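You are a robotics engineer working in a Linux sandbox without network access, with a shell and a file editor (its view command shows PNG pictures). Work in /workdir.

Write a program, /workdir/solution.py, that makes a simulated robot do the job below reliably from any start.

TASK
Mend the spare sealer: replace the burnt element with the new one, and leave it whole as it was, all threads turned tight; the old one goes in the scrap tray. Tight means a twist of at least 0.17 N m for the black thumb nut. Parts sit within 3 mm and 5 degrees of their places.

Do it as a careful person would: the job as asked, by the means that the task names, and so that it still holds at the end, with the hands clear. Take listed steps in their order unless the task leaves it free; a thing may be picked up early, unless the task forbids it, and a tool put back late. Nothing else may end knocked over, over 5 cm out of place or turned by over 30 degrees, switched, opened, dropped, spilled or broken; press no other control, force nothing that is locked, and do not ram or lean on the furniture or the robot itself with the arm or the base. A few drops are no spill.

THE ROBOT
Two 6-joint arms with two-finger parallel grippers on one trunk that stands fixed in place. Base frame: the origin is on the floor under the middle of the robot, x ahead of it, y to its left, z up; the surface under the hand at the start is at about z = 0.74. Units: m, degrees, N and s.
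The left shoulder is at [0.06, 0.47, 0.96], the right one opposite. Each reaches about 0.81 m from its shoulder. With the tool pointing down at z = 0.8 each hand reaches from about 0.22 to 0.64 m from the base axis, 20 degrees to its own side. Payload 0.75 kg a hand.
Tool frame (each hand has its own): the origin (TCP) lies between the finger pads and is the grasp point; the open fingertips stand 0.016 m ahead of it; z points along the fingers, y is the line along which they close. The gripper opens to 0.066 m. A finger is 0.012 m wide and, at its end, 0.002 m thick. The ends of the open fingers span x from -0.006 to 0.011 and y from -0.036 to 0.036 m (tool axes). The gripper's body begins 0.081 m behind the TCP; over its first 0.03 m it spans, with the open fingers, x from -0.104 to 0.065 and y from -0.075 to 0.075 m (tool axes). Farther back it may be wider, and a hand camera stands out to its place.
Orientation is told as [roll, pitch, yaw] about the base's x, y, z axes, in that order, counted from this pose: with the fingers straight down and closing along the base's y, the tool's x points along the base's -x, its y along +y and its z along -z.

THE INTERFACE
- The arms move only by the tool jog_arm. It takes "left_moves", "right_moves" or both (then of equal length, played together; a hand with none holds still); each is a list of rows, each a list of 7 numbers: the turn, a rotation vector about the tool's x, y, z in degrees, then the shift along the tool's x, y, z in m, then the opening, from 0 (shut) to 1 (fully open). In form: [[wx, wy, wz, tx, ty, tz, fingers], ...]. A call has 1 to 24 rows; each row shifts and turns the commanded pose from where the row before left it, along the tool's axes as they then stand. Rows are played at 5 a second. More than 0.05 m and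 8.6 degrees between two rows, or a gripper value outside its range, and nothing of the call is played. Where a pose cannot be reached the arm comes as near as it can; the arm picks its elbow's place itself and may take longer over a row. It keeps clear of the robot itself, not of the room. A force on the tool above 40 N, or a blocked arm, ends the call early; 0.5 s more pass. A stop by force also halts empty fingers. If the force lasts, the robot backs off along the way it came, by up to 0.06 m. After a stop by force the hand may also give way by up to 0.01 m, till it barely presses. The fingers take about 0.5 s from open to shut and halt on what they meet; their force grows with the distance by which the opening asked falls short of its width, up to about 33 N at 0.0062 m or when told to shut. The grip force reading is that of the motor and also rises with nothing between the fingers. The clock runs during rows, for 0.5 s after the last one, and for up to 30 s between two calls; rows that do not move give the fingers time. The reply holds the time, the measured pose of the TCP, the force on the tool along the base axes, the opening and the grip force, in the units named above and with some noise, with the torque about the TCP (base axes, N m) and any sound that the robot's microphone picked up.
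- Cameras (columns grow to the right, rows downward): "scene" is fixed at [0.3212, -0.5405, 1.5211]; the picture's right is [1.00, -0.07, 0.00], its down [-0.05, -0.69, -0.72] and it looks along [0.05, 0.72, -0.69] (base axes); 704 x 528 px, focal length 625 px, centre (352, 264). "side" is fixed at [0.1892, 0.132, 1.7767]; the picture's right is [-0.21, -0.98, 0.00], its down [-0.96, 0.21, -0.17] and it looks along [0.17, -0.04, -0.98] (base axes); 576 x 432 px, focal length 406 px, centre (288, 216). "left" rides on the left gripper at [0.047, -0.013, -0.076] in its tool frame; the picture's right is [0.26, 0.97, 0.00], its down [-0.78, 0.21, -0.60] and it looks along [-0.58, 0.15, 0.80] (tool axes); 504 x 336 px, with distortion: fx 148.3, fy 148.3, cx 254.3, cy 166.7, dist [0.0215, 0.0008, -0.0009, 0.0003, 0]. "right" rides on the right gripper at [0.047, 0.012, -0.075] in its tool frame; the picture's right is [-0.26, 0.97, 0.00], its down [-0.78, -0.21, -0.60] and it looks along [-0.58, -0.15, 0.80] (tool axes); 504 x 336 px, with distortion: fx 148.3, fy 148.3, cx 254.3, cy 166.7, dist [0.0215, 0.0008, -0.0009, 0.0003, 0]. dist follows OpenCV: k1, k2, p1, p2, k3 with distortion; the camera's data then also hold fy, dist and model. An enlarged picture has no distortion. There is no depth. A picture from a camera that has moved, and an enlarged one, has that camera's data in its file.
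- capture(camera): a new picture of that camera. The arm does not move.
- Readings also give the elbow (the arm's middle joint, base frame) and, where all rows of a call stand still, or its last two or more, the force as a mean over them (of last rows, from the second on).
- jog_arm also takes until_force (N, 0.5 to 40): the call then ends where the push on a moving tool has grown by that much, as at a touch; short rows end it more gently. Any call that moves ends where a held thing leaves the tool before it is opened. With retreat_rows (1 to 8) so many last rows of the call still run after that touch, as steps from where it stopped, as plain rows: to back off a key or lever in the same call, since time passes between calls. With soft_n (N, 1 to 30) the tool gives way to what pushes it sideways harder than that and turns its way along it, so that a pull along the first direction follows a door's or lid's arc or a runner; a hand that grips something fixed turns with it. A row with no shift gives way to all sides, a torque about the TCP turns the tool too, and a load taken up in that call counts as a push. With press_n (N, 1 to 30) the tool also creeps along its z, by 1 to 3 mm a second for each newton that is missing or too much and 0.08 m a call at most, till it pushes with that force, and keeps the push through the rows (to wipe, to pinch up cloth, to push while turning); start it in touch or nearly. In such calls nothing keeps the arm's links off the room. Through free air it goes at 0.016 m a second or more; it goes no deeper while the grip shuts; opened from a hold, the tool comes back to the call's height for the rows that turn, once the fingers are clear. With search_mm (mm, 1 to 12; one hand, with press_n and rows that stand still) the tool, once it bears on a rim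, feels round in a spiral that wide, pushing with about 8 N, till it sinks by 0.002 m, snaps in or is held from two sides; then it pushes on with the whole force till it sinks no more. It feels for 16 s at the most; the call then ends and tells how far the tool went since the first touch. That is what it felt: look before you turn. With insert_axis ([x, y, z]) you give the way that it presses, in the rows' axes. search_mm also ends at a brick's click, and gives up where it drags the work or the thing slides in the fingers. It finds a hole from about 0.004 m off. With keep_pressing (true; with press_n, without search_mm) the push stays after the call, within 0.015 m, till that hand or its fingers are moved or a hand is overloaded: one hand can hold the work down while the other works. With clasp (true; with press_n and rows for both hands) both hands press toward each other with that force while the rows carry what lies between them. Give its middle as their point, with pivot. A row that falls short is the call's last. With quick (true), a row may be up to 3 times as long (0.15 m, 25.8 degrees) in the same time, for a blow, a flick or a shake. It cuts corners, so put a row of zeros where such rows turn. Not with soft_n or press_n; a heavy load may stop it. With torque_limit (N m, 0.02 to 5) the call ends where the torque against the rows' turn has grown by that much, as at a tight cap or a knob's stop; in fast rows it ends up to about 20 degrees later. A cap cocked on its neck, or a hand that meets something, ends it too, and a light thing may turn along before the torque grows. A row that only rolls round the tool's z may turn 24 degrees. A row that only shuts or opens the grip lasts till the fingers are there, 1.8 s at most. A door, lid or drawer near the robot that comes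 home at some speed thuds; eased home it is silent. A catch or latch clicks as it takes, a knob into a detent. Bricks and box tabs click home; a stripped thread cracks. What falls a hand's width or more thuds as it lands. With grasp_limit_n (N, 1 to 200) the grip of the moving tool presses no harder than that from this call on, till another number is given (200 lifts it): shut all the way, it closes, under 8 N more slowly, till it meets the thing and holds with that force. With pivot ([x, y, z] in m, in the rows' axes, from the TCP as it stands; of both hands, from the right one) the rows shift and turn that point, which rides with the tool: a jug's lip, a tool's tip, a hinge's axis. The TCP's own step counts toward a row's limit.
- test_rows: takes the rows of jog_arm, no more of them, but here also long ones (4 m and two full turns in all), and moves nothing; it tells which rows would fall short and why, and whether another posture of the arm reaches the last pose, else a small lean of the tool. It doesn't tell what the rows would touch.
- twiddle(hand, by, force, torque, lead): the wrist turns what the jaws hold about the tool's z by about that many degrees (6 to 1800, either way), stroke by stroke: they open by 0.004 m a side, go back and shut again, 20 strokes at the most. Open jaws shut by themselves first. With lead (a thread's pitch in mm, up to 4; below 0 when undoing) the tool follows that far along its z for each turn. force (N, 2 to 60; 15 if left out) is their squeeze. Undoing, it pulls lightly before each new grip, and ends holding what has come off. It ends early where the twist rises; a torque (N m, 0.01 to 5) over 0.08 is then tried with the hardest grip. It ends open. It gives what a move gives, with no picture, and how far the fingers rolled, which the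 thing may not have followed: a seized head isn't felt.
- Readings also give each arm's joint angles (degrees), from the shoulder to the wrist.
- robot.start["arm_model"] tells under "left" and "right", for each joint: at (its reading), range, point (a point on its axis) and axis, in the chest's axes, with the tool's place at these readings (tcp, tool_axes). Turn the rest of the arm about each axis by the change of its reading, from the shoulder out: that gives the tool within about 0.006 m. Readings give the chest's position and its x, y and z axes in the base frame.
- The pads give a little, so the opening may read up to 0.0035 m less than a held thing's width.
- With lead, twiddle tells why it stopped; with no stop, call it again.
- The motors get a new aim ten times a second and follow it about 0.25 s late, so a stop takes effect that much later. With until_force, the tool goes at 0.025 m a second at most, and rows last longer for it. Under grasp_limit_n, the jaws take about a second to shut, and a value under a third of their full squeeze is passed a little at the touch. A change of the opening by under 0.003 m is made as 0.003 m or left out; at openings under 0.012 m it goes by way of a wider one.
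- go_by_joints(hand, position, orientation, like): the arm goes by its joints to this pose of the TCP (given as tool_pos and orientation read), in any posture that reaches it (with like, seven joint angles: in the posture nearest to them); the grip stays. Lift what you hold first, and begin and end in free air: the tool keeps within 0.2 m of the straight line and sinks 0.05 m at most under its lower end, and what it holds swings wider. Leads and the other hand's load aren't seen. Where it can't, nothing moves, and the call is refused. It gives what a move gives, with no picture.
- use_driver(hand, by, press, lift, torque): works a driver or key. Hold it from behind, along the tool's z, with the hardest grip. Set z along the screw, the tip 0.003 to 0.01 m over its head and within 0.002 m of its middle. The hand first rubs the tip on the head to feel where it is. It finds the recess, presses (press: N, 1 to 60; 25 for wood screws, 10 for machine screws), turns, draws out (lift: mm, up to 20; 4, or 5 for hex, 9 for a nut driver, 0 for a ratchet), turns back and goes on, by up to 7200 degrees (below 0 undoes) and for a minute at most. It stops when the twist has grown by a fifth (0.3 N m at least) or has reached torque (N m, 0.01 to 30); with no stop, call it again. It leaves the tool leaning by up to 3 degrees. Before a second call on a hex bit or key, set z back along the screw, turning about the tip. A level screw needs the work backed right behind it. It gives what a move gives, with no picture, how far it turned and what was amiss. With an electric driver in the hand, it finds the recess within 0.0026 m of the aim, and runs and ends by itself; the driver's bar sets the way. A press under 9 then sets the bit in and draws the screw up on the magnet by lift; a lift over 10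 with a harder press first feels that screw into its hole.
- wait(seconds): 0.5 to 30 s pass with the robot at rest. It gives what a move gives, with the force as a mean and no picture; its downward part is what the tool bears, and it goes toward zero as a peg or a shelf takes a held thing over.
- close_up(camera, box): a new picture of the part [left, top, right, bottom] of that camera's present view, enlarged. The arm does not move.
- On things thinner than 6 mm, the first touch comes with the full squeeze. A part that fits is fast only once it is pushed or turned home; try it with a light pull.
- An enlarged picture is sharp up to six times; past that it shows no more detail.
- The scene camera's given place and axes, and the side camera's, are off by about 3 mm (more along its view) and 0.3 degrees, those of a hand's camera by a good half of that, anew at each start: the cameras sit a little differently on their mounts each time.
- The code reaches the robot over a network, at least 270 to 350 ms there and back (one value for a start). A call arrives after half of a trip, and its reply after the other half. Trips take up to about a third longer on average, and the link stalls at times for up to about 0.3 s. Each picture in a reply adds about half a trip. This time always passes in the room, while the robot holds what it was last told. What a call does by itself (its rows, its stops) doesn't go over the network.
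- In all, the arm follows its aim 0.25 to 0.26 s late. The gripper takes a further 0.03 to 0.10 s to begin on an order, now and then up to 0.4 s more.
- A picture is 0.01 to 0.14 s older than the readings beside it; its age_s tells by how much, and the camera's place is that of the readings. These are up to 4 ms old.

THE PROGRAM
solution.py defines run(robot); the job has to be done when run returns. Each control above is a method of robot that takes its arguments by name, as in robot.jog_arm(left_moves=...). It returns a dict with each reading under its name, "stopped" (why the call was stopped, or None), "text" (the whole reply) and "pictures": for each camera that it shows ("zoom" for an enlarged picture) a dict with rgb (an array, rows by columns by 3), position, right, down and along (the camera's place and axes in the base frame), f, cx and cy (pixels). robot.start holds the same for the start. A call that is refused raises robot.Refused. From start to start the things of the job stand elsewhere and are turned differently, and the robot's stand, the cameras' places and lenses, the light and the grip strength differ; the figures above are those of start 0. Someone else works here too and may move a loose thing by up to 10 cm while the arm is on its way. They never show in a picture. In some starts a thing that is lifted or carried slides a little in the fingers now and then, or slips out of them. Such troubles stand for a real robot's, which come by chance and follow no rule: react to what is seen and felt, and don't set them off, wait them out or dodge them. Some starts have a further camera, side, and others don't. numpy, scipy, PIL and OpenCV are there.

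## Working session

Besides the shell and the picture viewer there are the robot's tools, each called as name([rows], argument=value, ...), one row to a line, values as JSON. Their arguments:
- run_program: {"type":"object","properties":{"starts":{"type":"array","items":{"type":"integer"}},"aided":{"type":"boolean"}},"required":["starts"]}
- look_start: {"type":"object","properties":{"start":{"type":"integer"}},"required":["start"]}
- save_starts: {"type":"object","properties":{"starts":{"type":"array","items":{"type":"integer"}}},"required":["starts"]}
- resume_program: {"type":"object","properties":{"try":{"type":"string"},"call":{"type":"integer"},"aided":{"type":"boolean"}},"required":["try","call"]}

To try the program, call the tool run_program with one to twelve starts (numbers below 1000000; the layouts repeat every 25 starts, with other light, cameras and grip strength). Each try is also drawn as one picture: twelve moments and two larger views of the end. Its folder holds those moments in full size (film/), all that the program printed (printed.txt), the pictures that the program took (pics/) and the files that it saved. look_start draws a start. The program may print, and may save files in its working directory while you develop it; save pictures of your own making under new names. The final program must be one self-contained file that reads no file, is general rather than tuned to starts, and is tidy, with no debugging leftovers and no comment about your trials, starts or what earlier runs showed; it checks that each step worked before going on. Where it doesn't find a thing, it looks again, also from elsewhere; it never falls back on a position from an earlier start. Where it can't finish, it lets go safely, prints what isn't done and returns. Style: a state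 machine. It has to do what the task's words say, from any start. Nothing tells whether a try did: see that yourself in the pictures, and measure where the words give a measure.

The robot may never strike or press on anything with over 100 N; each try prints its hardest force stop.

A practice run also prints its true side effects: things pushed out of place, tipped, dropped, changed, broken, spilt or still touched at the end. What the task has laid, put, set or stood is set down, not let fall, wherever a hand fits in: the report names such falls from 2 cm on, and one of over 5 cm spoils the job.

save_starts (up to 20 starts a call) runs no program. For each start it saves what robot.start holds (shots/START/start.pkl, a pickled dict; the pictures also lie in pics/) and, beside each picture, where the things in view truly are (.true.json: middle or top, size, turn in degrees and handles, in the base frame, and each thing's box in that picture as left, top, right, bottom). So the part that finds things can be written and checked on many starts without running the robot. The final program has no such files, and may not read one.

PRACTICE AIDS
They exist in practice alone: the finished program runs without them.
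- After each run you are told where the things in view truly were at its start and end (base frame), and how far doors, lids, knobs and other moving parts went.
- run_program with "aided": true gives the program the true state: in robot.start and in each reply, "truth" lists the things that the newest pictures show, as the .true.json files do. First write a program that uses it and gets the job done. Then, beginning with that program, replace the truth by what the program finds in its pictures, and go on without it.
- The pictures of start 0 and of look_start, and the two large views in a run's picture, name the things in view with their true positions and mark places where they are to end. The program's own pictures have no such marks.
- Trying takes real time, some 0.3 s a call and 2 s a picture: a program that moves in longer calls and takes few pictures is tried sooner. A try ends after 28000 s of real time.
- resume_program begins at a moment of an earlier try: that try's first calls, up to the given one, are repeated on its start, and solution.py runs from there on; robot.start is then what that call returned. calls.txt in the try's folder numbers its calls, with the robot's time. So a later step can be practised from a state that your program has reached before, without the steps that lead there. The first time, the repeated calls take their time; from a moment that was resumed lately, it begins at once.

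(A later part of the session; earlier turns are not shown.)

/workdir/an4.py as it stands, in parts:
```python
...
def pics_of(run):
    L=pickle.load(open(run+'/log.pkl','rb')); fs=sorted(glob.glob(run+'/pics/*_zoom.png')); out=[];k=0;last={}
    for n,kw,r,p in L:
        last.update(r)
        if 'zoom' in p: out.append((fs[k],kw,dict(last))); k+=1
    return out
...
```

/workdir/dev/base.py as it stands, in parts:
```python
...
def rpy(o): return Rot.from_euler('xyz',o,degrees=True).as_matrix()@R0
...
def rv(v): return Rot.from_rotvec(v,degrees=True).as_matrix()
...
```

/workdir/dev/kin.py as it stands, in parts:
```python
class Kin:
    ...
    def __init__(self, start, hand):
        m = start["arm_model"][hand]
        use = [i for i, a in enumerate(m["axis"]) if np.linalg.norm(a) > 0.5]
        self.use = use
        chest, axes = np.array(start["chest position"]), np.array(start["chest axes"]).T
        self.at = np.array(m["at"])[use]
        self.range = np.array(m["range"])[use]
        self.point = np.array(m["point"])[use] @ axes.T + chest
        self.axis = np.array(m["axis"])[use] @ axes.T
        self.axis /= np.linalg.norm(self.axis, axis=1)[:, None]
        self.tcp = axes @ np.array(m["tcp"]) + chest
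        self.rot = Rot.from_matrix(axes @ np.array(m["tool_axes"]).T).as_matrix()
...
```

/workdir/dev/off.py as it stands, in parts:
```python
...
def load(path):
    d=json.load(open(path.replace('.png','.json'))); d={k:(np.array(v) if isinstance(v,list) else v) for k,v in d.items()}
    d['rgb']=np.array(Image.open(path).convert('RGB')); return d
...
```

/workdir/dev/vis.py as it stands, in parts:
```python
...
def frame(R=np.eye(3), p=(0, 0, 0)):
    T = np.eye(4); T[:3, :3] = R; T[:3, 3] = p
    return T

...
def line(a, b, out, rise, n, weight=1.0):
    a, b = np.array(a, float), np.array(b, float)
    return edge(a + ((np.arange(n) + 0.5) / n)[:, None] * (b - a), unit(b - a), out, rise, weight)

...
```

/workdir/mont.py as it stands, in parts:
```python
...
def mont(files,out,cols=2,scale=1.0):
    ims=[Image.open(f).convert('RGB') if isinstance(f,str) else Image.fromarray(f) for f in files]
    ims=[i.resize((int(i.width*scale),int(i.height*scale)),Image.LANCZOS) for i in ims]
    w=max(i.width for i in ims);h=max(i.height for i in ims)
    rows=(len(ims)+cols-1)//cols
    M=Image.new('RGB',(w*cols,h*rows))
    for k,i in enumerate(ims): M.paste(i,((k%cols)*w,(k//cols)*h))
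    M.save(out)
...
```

```bash
cd /workdir && cat an4.py an5.py dev/e5.py; ls runs/007_start1/pics | head -80; cat shots/0/pics/*scene.true.json | head -c 5000
```

```text
exec(open('dev/cal.py').read())
D=pickle.load(open('D.pkl','rb'))
def fit1(V,T,E_of,reaches=(24,14,8,5,3,2)):
    for reach in reaches:
        E=E_of(inv(T)[:3,3]); E=E[E[:,13]>0]
        M=[(v,)+match(v,T,E,max(2,int(reach*v.f/300))) for v in V]
        for it in range(4):
            A=np.diag([1e4]*3+[1e2]*3).astype(float); g=np.zeros(6); cnt=0;tot=0
            for v,e,uv,n,ok in M:
                tot+=len(e); e,uv,n=e[ok],uv[ok],n[ok]
                P=apply(T,e[:,:3]); r=((v.pixels(P)-uv)*n).sum(1)
                d=v.f/P[:,2:]*np.c_[n,-(n*P[:,:2]).sum(1)/P[:,2]]
                J=np.c_[d,np.cross(P,d)]; s=max(0.5,reach*v.f/300/4)
                w=e[:,13]/(1+(r/s)**2)**2/0.25
                A+=J.T@(J*w[:,None]); g+=J.T@(w*r); cnt+=(np.abs(r)<1).sum()
            T=twist(-np.linalg.solve(A,g))@T
    return T,cnt,tot,np.linalg.inv(A)
def pics_of(run):
    L=pickle.load(open(run+'/log.pkl','rb')); fs=sorted(glob.glob(run+'/pics/*_zoom.png')); out=[];k=0;last={}
    for n,kw,r,p in L:
        last.update(r)
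        if 'zoom' in p: out.append((fs[k],kw,dict(last))); k+=1
    return out
if __name__=='__main__':
  res={}
  for s in(1,5,7,11):
    run=f'runs/007_start{s}'; ps=pics_of(run); st=pickle.load(open(f'shots/{s}/start.pkl','rb'))
    N=sorted([t['centre'] for t in json.load(open(f'shots/{s}/pics/000_side.true.json'))['things'] if 'nut' in t['name']],key=lambda p:-p[1]); H,F=np.array(N)[:,:2]
    S=flat(*(H+F)/2,np.arctan2(*(F-H)[::-1]),0.74); res[s]=[]
    print('start',s)
    for i,(f,kw,L) in enumerate(ps):
        if kw['box']!=[0,0,504,336]: continue
        h=kw['camera']; V=[View(load(f)),View(load(ps[i+1][0]))]; [darkmask(v) for v in V]
        best=None
        for w in [(0,0,0)]+[tuple(a*x) for x in np.eye(3) for a in(.05,-.05)]:
            o=fit1(V,twist(np.r_[0,0,0,w])@inv(V[0].pose)@S,lambda eye:sealer_edges(D,eye))
            if best is None or o[1]>best[1]: best=o
            if o[1]>0.7*o[2]: break
        T,cnt,tot,C=best
        cam=S@inv(T); tool=frame(rpy(L[h+'_orientation']),L[h+'_tool_pos']); true=cam@inv(V[0].pose)@tool
        e=np.r_[true[:3,3]-tool[:3,3],turn_of(true[:3,:3]@tool[:3,:3].T)]*[1e3,1e3,1e3,57.3,57.3,57.3]
        sc=[t['centre'] for t in L['truth'] if t['name']=='spare sealer']
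        print(h[0],f[-12:-9],cnt,tot,e.round(1),np.array(L[h+'_joint angles'])[[0,1,3,4,5,6]].round(0),sc if s==11 else '')
        res[s].append(dict(h=h,cam=cam,read=V[0].pose,tool=tool,q=np.array(L[h+'_joint angles'])[[0,1,3,4,5,6]],cnt=cnt,tot=tot,C=C,sc=sc,f=f))
  pickle.dump(res,open('res7.pkl','wb'))
exec(open('dev/cal.py').read())
from scipy.optimize import least_squares
res=pickle.load(open('res7.pkl','rb'))
for s in res:
    st=pickle.load(open(f'shots/{s}/start.pkl','rb'))
    for h in('left','right'):
        K=Kin(st,h); R=[r for r in res[s] if r['h']==h and r['cnt']>0.74*r['tot'] and (s!=11 or r['sc'][0][0]<0.47)]
        if len(R)<8: continue
        for r in R:
            r['q']=K.ik(r['tool'][:3,3],r['tool'][:3,:3],r['q'])[0]; r['mount']=inv(r['tool'])@r['read']
            r['W']=np.linalg.cholesky(np.linalg.inv(r['C']+np.diag([.0002**2]*3+[.001**2]*3))).T
            r['fk']=frame(*K.fk(r['q'])[::-1])
        def f(x,raw=False):
            out=[]
            for r in R:
                T=r['tool']@inv(r['fk'])@frame(*K.fk(r['q']+x[:6])[::-1])
                cam=twist(np.r_[x[12:15]/1000,0,0,x[15]/57.3])@T@twist(x[6:12]*np.r_[[.001]*3,[1/57.3]*3])@r['mount']
                if raw:
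                    a,b=r['cam']@inv(r['mount']),cam@inv(r['mount'])
                    out.append(np.r_[(a[:3,3]-b[:3,3])*1000,turn_of(a[:3,:3]@b[:3,:3].T)*57.3])
                else: out.append(r['W']@untwist(inv(cam)@r['cam']))
            if raw: return np.array(out)
            return np.r_[np.concatenate(out),x/np.r_[[4]*6,[2]*3,[.2]*3,[.5]*3,.1]]
        o=least_squares(f,np.zeros(16),loss='soft_l1')
        e=f(o.x,True)
        print(s,h,len(R),'dq',o.x[:6].round(2),'mount',o.x[6:12].round(1),o.x[12:].round(1),'rms',np.sqrt((e**2).mean(0)).round(2))
        if s==5: 
            for r,x in zip(R,e): print('    ',x.round(1),r['q'].round(0))
def run(robot):
    b=Bot(robot); b.show=lambda *a:None
    c,u,v,yaw,N=sealer(robot)
    b.move('left',[0.22,b.cmd['left'][0][1],1.05],rpy([0,0,0]))
    b.move('left',[0.22,0.4,1.05],rpy([0,0,0]))
    b.move('right',[0.25,-0.4,1.05],rpy([0,0,0]))
    rng=np.random.default_rng(1)
    def shot(h):
        b.call('close_up',camera=h,box=[0,0,504,336])
        b.call('close_up',camera=h,box=[126,30,378,198])
    for h,s in(('left',1),('right',-1)):
        sh=np.array([0.06,0.47*s,0])
        b.move(h,[0.33,c[1]-0.02,1.0],rpy([0,0,0]))
        for g in(1,0.6,0.3):
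            b.move(h,b.cmd[h][0],g=g,hold=3); b.call('close_up',camera=h,box=[189,110,315,194])
        b.move(h,b.cmd[h][0],g=1,hold=1)
        for i in range(14):
            p=c+u*rng.uniform(-0.04,0.1)+v*rng.uniform(-0.04,0.0); p[2]=rng.uniform(0.87,0.95)
            R=rpy([0,0,yaw+90+rng.uniform(-90,30)*s])
            d=p-sh; d[2]=0; r=np.linalg.norm(d); d/=r
            lean=np.degrees(np.arcsin(np.clip((r-0.56)/0.2,0,0.6)))+rng.uniform(-3,8)
            R=rv(np.cross(d,[0,0,1])*lean)@rv(rng.normal(0,3,3))@R
            b.move(h,p,R); shot(h)
            if i%4==3:
                for k in range(2):
                    e=rng.normal(0,1,3); e*=0.015/np.linalg.norm(e)
                    b.move(h,p+e,rv(rng.normal(0,3,3))@R); b.move(h,p,R); shot(h)
        b.move(h,[0.3,c[1],1.0],rpy([0,0,0]))
        b.move(h,[0.22,0.4*s,1.05],rpy([0,0,0]))
    b.save()
000_left.json
000_left.png
000_right.json
000_right.png
000_scene.json
000_scene.png
000_side.json
000_side.png
008_zoom.json
008_zoom.png
010_zoom.json
010_zoom.png
013_zoom.json
013_zoom.png
016_zoom.json
016_zoom.png
017_zoom.json
017_zoom.png
020_zoom.json
020_zoom.png
021_zoom.json
021_zoom.png
024_zoom.json
024_zoom.png
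025_zoom.json
025_zoom.png
027_zoom.json
027_zoom.png
028_zoom.json
028_zoom.png
032_zoom.json
032_zoom.png
033_zoom.json
033_zoom.png
036_zoom.json
036_zoom.png
037_zoom.json
037_zoom.png
040_zoom.json
040_zoom.png
041_zoom.json
041_zoom.png
043_zoom.json
043_zoom.png
044_zoom.json
044_zoom.png
047_zoom.json
047_zoom.png
048_zoom.json
048_zoom.png
051_zoom.json
051_zoom.png
052_zoom.json
052_zoom.png
055_zoom.json
055_zoom.png
056_zoom.json
056_zoom.png
060_zoom.json
060_zoom.png
061_zoom.json
061_zoom.png
063_zoom.json
063_zoom.png
065_zoom.json
065_zoom.png
067_zoom.json
067_zoom.png
068_zoom.json
068_zoom.png
071_zoom.json
071_zoom.png
072_zoom.json
072_zoom.png
074_zoom.json
074_zoom.png
075_zoom.json
075_zoom.png
079_zoom.json
079_zoom.png
{"time_s": 0.0, "things": [{"name": "spare sealer", "centre": [0.456, 0.127, 0.796], "size": [0.3, 0.072, 0.112], "yaw": -93.0, "tilt": 0, "foot_top_z": [0.74, 0.852], "box": [381, 217, 440, 401]}, {"name": "new element", "centre": [0.263, 0.07, 0.758], "size": [0.218, 0.014, 0.005], "yaw": -90.0, "tilt": 0, "foot_top_z": [0.756, 0.761], "box": [282, 301, 293, 416]}, {"name": "jaw cover", "centre": [0.454, 0.102, 0.802], "size": [0.218, 0.02, 0.009], "yaw": -93.0, "tilt": 0, "foot_top_z": [0.797, 0.807], "box": [399, 267, 422, 369]}, {"name": "black thumb nut", "centre": [0.461, 0.202, 0.814], "size": [0.025, 0.024, 0.014], "yaw": -93.0, "tilt": 0, "foot_top_z": [0.807, 0.821], "box": [398, 255, 412, 269]}, {"name": "black thumb nut", "centre": [0.448, 0.002, 0.814], "size": [0.025, 0.024, 0.014], "yaw": -93.0, "tilt": 0, "foot_top_z": [0.807, 0.821], "box": [406, 350, 424, 368]}, {"name": "scrap tray", "top": [0.568, 0.077, 0.744], "size": [0.264, 0.069], "yaw": -90.0}, {"name": "spare sealer arm", "centre": [0.468, 0.327, 0.985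], "handles": [[0.471, 0.379, 1.059]], "moves": "turns", "axis": [-1.0, 0.06, 0.0], "pivot": [0.464, 0.261, 0.84], "now": 115.0, "shut_open": [0.0, 115.0], "box": [388, 49, 420, 233]}, {"name": "strip rest", "centre": [0.307, 0.07, 0.748], "size": [0.14, 0.12, 0.016], "yaw": -90.0, "tilt": 0, "foot_top_z": [0.74, 0.756], "box": [277, 321, 358, 399]}, {"name": "folded red t-shirt", "centre": [0.448, -0.2, 0.771], "size": [0.215, 0.244, 0.021], "yaw": -88.0, "tilt": 0, "foot_top_z": [0.761, 0.781], "box": [340, 433, 530, 528]}, {"name": "folded grey t-shirt", "centre": [0.445, -0.196, 0.75], "size": [0.215, 0.244, 0.021], "yaw": -91.0, "tilt": 0, "foot_top_z": [0.738, 0.762], "box": [335, 454, 343, 528]}, {"name": "scrap tray", "centre": [0.568, 0.077, 0.753], "size": [0.27, 0.075, 0.026], "yaw": -90.0, "tilt": 0, "foot_top_z": [0.74, 0.766], "box": [443, 275, 529, 420]}, {"name": "sealer leaflet", "centre": [0.755, 0.056, 0.873], "size": [0.42, 0.193, 0.265], "yaw": -82.0, "tilt": 0, "foot_top_z": [0.74, 1.005], "box": [494, 131, 704, 485]}, {"name": "yellow t-shirt", "centre": [0.37, -0.44, 0.77], "corners": [[0.361, -0.546, 0.752], [0.483, -0.475, 0.746], [0.37, -0.34, 0.749], [0.276, -0.345, 0.755]], "top_z": 0.828, "own_corners": [[0.292, -0.42, 0.742], [0.359, -0.468, 0.744], [0.359, -0.526, 0.741], [0.314, -0.351, 0.741]], "lies_open": 0.17, "neck": [0.469, -0.464, 0.749]}]}
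```

View /workdir/start0/pics/000_scene.png

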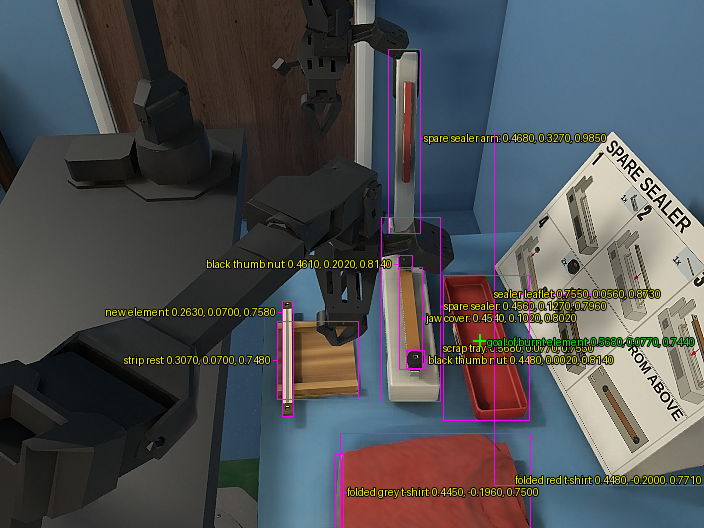

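View /workdir/start0/pics/000_right.png

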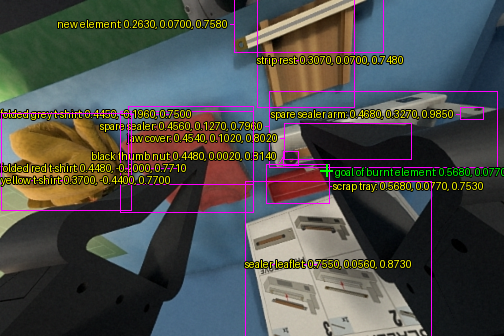

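```bash
cd /workdir && python3 - <<'E'
exec(open('an4.py').read().split("if __name__")[0])
from mont import mont
fs=[]
for s in (1,5):
    ps=pics_of(f'runs/007_start{s}')
    for f,kw,L in ps:
        if kw['box']==[189,110,315,194]: fs.append(f); print(f,kw['camera'],L[kw['camera']+'_grip_width'])
os.system('python3 mont.py /tmp/a.png 3 1 '+' '.join(fs))
E
ls runs/006_start4/pics runs/005_start4/pics | head -120; cat mont.py
```

```text
runs/007_start1/pics/008_zoom.png left 0.066
runs/007_start1/pics/010_zoom.png left 0.04
runs/007_start1/pics/013_zoom.png left 0.02
runs/007_start1/pics/099_zoom.png right 0.066
runs/007_start1/pics/101_zoom.png right 0.04
runs/007_start1/pics/103_zoom.png right 0.02
runs/007_start5/pics/008_zoom.png left 0.066
runs/007_start5/pics/010_zoom.png left 0.04
runs/007_start5/pics/013_zoom.png left 0.02
runs/007_start5/pics/097_zoom.png right 0.066
runs/007_start5/pics/099_zoom.png right 0.04
runs/007_start5/pics/102_zoom.png right 0.02
runs/005_start4/pics:
000_left.json
000_left.png
000_right.json
000_right.png
000_scene.json
000_scene.png
000_side.json
000_side.png
013_right.json
013_right.png
014_zoom.json
014_zoom.png
018_right.json
018_right.png
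019_zoom.json
019_zoom.png
022_right.json
022_right.png
023_zoom.json
023_zoom.png
026_right.json
026_right.png
027_zoom.json
027_zoom.png
030_right.json
030_right.png
031_zoom.json
031_zoom.png
032_scene.json
032_scene.png
033_zoom.json
033_zoom.png
036_right.json
036_right.png
037_zoom.json
037_zoom.png
038_scene.json
038_scene.png
039_zoom.json
039_zoom.png

runs/006_start4/pics:
000_left.json
000_left.png
000_right.json
000_right.png
000_scene.json
000_scene.png
000_side.json
000_side.png
import sys
from PIL import Image
def mont(files,out,cols=2,scale=1.0):
    ims=[Image.open(f).convert('RGB') if isinstance(f,str) else Image.fromarray(f) for f in files]
    ims=[i.resize((int(i.width*scale),int(i.height*scale)),Image.LANCZOS) for i in ims]
    w=max(i.width for i in ims);h=max(i.height for i in ims)
    rows=(len(ims)+cols-1)//cols
    M=Image.new('RGB',(w*cols,h*rows))
    for k,i in enumerate(ims): M.paste(i,((k%cols)*w,(k//cols)*h))
    M.save(out)
if __name__=='__main__':
    mont(sys.argv[4:],sys.argv[1],int(sys.argv[2]),float(sys.argv[3]))
```

View /tmp/a.png

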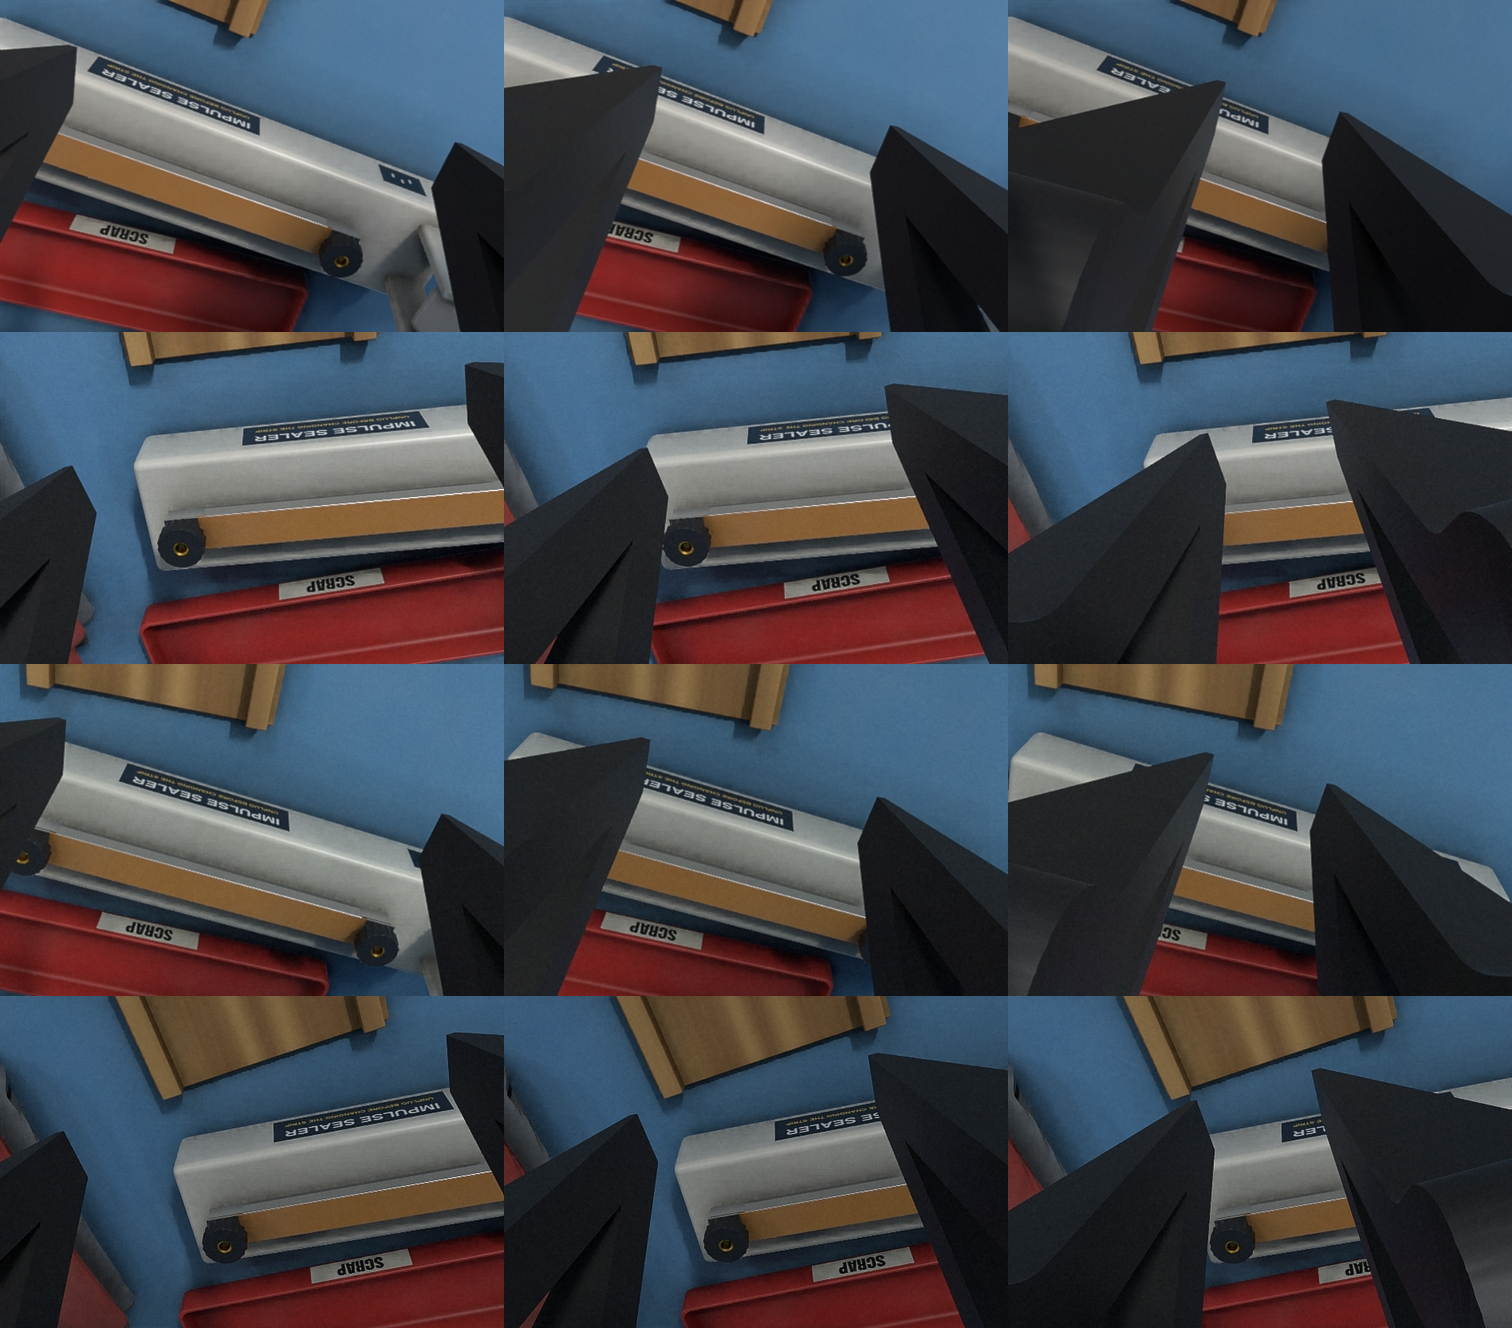

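```bash
cd /workdir && cat > an6.py <<'E'
exec(open('dev/cal.py').read())
import matplotlib; matplotlib.use('Agg'); import matplotlib.pyplot as plt
fig,ax=plt.subplots(4,6,figsize=(20,11))
for si,s in enumerate((1,5,7,11)):
    st=pickle.load(open(f'shots/{s}/start.pkl','rb')); L=pickle.load(open(f'runs/007_start{s}/log.pkl','rb'))
    print(st['chest position'],st['chest axes'])
    for h in('left','right'):
        K=Kin(st,h)
        if s==1: print(K.at,K.range,K.point,K.axis,K.tcp,K.rot)
        cmd=frame(rpy(st[h+'_orientation']),st[h+'_tool_pos']); qp=np.array(st[h+'_joint angles'])[[0,1,3,4,5,6]]; out=[]
        for n,kw,r,p in L:
            if n!='jog_arm' or h+'_moves' not in kw: continue
            for row in kw[h+'_moves']:
                prev=cmd; cmd=cmd@frame(rv(row[:3]),row[3:6])
            q0=np.array(r[h+'_joint angles'])[[0,1,3,4,5,6]]
            q,_=K.ik(np.array(r[h+'_tool_pos']),rpy(r[h+'_orientation']),q0)
            qc,ok=K.ik(cmd[:3,3],cmd[:3,:3],q); qb,_=K.ik(prev[:3,3],prev[:3,:3],q)
            p,R,J,pt=K.fk(q,True)
            if ok: out.append(np.r_[qc-q,qc-qb,q-qp,-J[2]]) 
            qp=q
        out=np.array(out)
        for j in range(6):
            ax[si,j].scatter(out[:,6+j].clip(-2,2),out[:,j],c=out[:,18+j],s=14,marker='o' if h=='left' else 'x')
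plt.tight_layout(); plt.savefig('/tmp/a.png',dpi=75)
E
python3 an6.py
```

```text
Traceback (most recent call last):
  File "/workdir/an6.py", line 2, in <module>
    import matplotlib; matplotlib.use('Agg'); import matplotlib.pyplot as plt
    ^^^^^^^^^^^^^^^^^
ModuleNotFoundError: No module named 'matplotlib'
```

View /tmp/a.png

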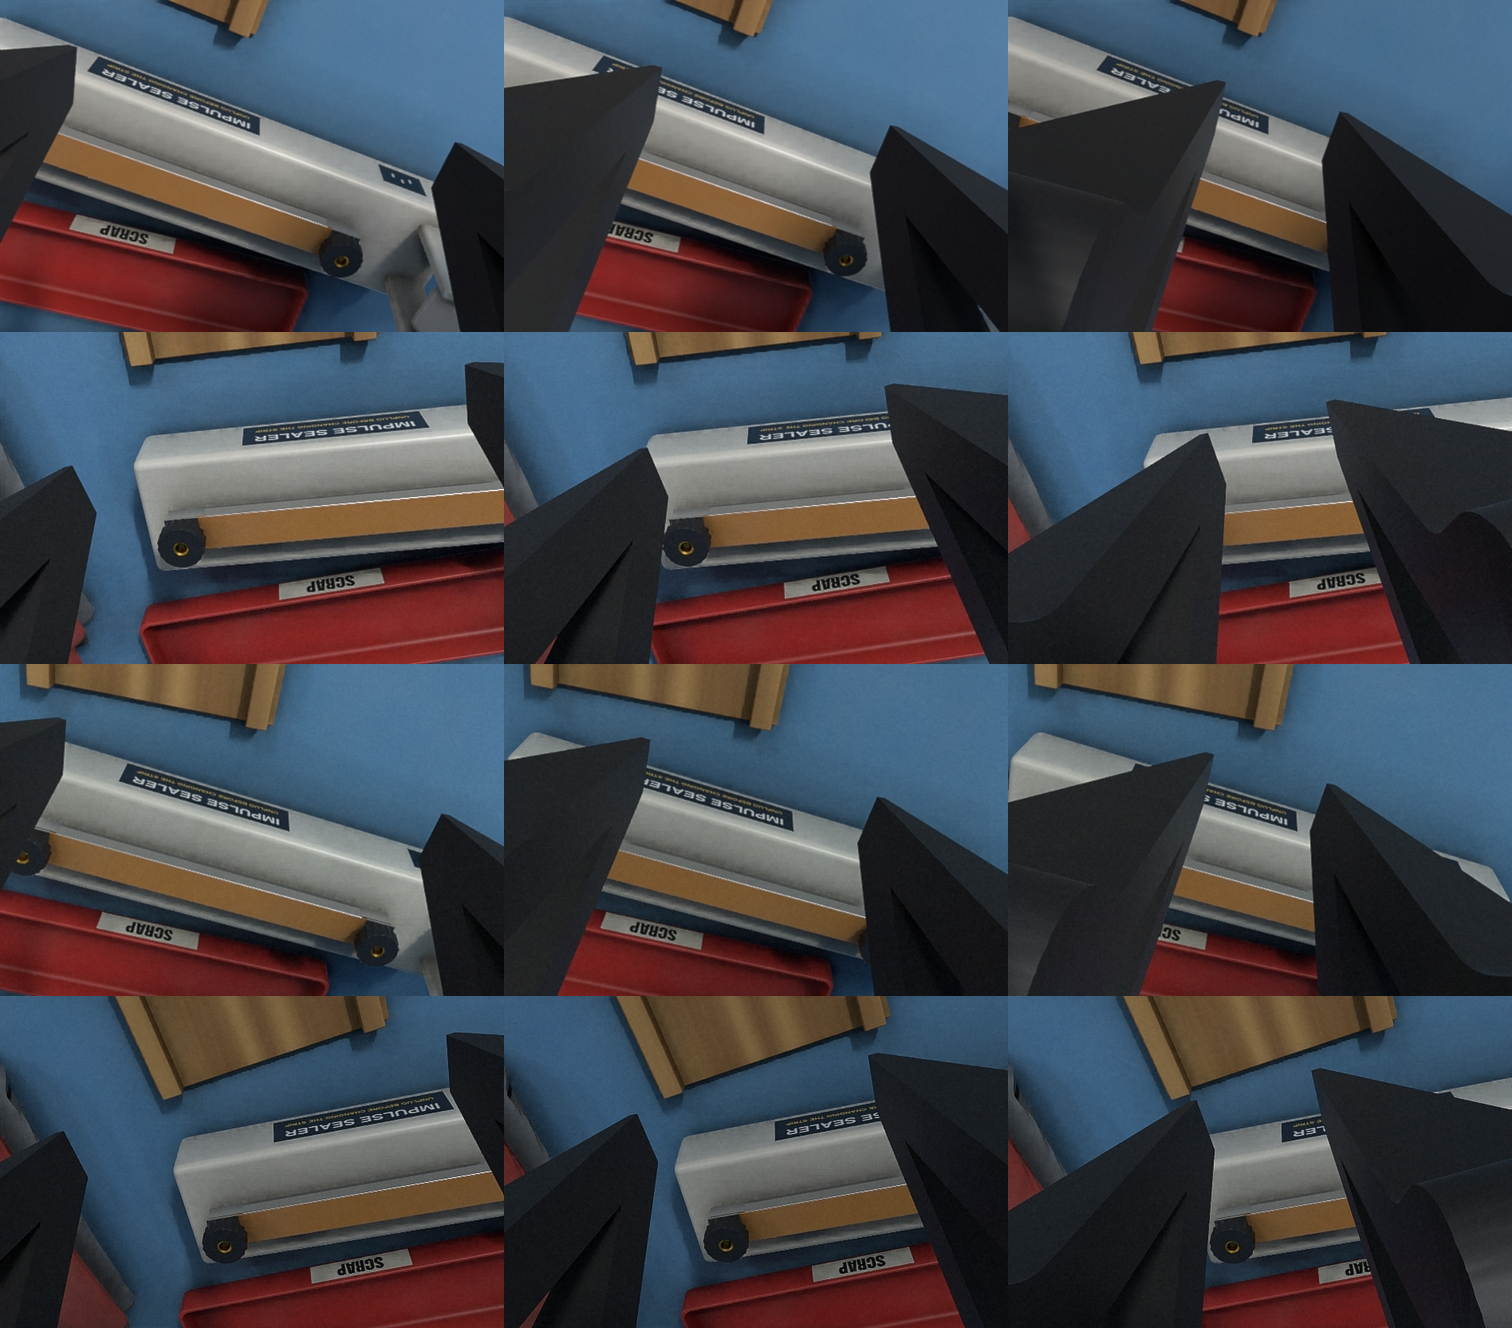

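```bash
cd /workdir && cat > plot.py <<'E'
import numpy as np, cv2
COL=[(200,0,0),(0,130,0),(0,0,220),(200,120,0),(150,0,150),(0,150,150),(90,90,90),(0,0,0)]
def panel(series,title='',size=(330,230),line=False,xr=None,yr=None):
    W,H=size; im=np.full((H,W,3),255,np.uint8)
    X=np.concatenate([np.ravel(s[0]) for s in series]); Y=np.concatenate([np.ravel(s[1]) for s in series])
    ok=np.isfinite(X)&np.isfinite(Y); X,Y=X[ok],Y[ok]
    x0,x1=xr or (X.min(),X.max()+1e-9); y0,y1=yr or (Y.min(),Y.max()+1e-9)
    f=lambda x,y:(int(45+(x-x0)/(x1-x0)*(W-55)),int(H-20-(y-y0)/(y1-y0)*(H-40)))
    def ticks(a,b):
        s=10**np.floor(np.log10((b-a)/3)); s*=[k for k in(1,2,5,10) if (b-a)/(s*k)<=7][0]
        return np.arange(np.ceil(a/s)*s,b+1e-9,s)
    for t in ticks(x0,x1): cv2.line(im,f(t,y0),f(t,y1),(225,)*3); cv2.putText(im,'%g'%round(t,6),(f(t,y0)[0]-10,H-5),0,0.35,(0,0,0))
    for t in ticks(y0,y1): cv2.line(im,f(x0,t),f(x1,t),(225,)*3); cv2.putText(im,'%g'%round(t,6),(2,f(x0,t)[1]+4),0,0.35,(0,0,0))
    for k,s in enumerate(series):
        P=[f(x,y) for x,y in zip(s[0],s[1]) if np.isfinite(x+y)]
        for p in P: cv2.circle(im,p,2,COL[k%8],-1)
        if line:
            for a,b in zip(P,P[1:]): cv2.line(im,a,b,COL[k%8],1,cv2.LINE_AA)
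    cv2.putText(im,title,(50,13),0,0.45,(0,0,0)); return im
def sheet(panels,cols,out='/tmp/a.png'):
    from mont import mont
    mont(panels,out,cols)
E
cat > an6.py <<'E'
exec(open('dev/cal.py').read())
from plot import *
ps=[]
for si,s in enumerate((1,5,7,11)):
    st=pickle.load(open(f'shots/{s}/start.pkl','rb')); L=pickle.load(open(f'runs/007_start{s}/log.pkl','rb'))
    print(st['chest position'],st['chest axes']); O=[]
    for h in('left','right'):
        K=Kin(st,h)
        if s==1: print(K.at,K.range,K.point,K.axis,K.tcp,K.rot,sep='\n')
        cmd=frame(rpy(st[h+'_orientation']),st[h+'_tool_pos']); qp=np.array(st[h+'_joint angles'])[[0,1,3,4,5,6]]; out=[]
        for n,kw,r,p in L:
            if n!='jog_arm' or h+'_moves' not in kw: continue
            for row in kw[h+'_moves']:
                prev=cmd; cmd=cmd@frame(rv(row[:3]),row[3:6])
            q0=np.array(r[h+'_joint angles'])[[0,1,3,4,5,6]]
            q,_=K.ik(np.array(r[h+'_tool_pos']),rpy(r[h+'_orientation']),q0)
            qc,ok=K.ik(cmd[:3,3],cmd[:3,:3],q); qb,_=K.ik(prev[:3,3],prev[:3,:3],q)
            p,R,J,pt=K.fk(q,True)
            if ok and np.abs(qc-q).max()<3: out.append(np.r_[qc-q,qc-qb,q-qp,-J[2]]) 
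            qp=q
        O.append(np.array(out))
    for j in range(6): ps.append(panel([(o[:,6+j].clip(-3,3),o[:,j]) for o in O],f's{s} j{j+1}',(290,230)))
sheet(ps,6)
E
python3 an6.py
```

```text
[0.0, 0.0003, 0.96] [[1.0, 0.0004, 0.0], [-0.0004, 1.0, 0.0], [0.0, 0.0, 1.0]]
[51.04 12.37 77.7  -0.04 91.23 50.87]
[[-175.  175.]
 [-104.   70.]
 [   2.  178.]
 [-175.  175.]
 [-105.  126.]
 [-175.  175.]]
[[0.0598 0.4703 0.9119]
 [0.0598 0.4703 0.96  ]
 [0.1369 0.3752 1.2403]
 [0.2626 0.2197 1.24  ]
 [0.3255 0.1419 1.2399]
 [0.324  0.1438 1.1352]]
[[ 0.      0.     -1.    ]
 [ 0.7774  0.629   0.    ]
 [ 0.7774  0.629   0.    ]
 [-0.629   0.7774  0.0012]
 [ 0.7774  0.629   0.0007]
 [ 0.0138 -0.0181  0.9997]]
[0.3228 0.1455 1.0402]
[[-0.9999  0.0019 -0.013 ]
 [ 0.0017  0.9998  0.0181]
 [ 0.013   0.0181 -0.9998]]
[49.79  4.31 80.65 -0.09 96.31 49.55]
[[-175.  175.]
 [-104.   70.]
 [   2.  178.]
 [-175.  175.]
 [-105.  126.]
 [-175.  175.]]
[[ 0.0602 -0.4697  0.912 ]
 [ 0.0602 -0.4697  0.96  ]
 [ 0.1131 -0.4071  1.2547]
 [ 0.2416 -0.2549  1.2722]
 [ 0.306  -0.1788  1.281 ]
 [ 0.3046 -0.1807  1.1763]]
[[ 0.      0.      1.    ]
 [-0.7639  0.6453  0.    ]
 [-0.7639  0.6453  0.    ]
 [ 0.6429  0.7609  0.0877]
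 [-0.7638  0.6455 -0.0016]
 [-0.0131 -0.0181 -0.9998]]
[ 0.3034 -0.1824  1.0813]
[[-0.9999 -0.0036 -0.0123]
 [-0.0034  0.9998 -0.018 ]
 [ 0.0124 -0.018  -0.9998]]
[-0.0001, 0.0001, 0.9601] [[1.0, 0.0, 0.0], [0.0, 1.0, 0.0], [0.0, 0.0, 1.0]]
[-0.0002, 0.0, 0.9599] [[1.0, 0.0003, 0.0], [-0.0003, 1.0, 0.0], [0.0, 0.0, 1.0]]
[0.0002, -0.0001, 0.9599] [[1.0, -0.0002, 0.0], [0.0002, 1.0, 0.0], [0.0, 0.0, 1.0]]
```

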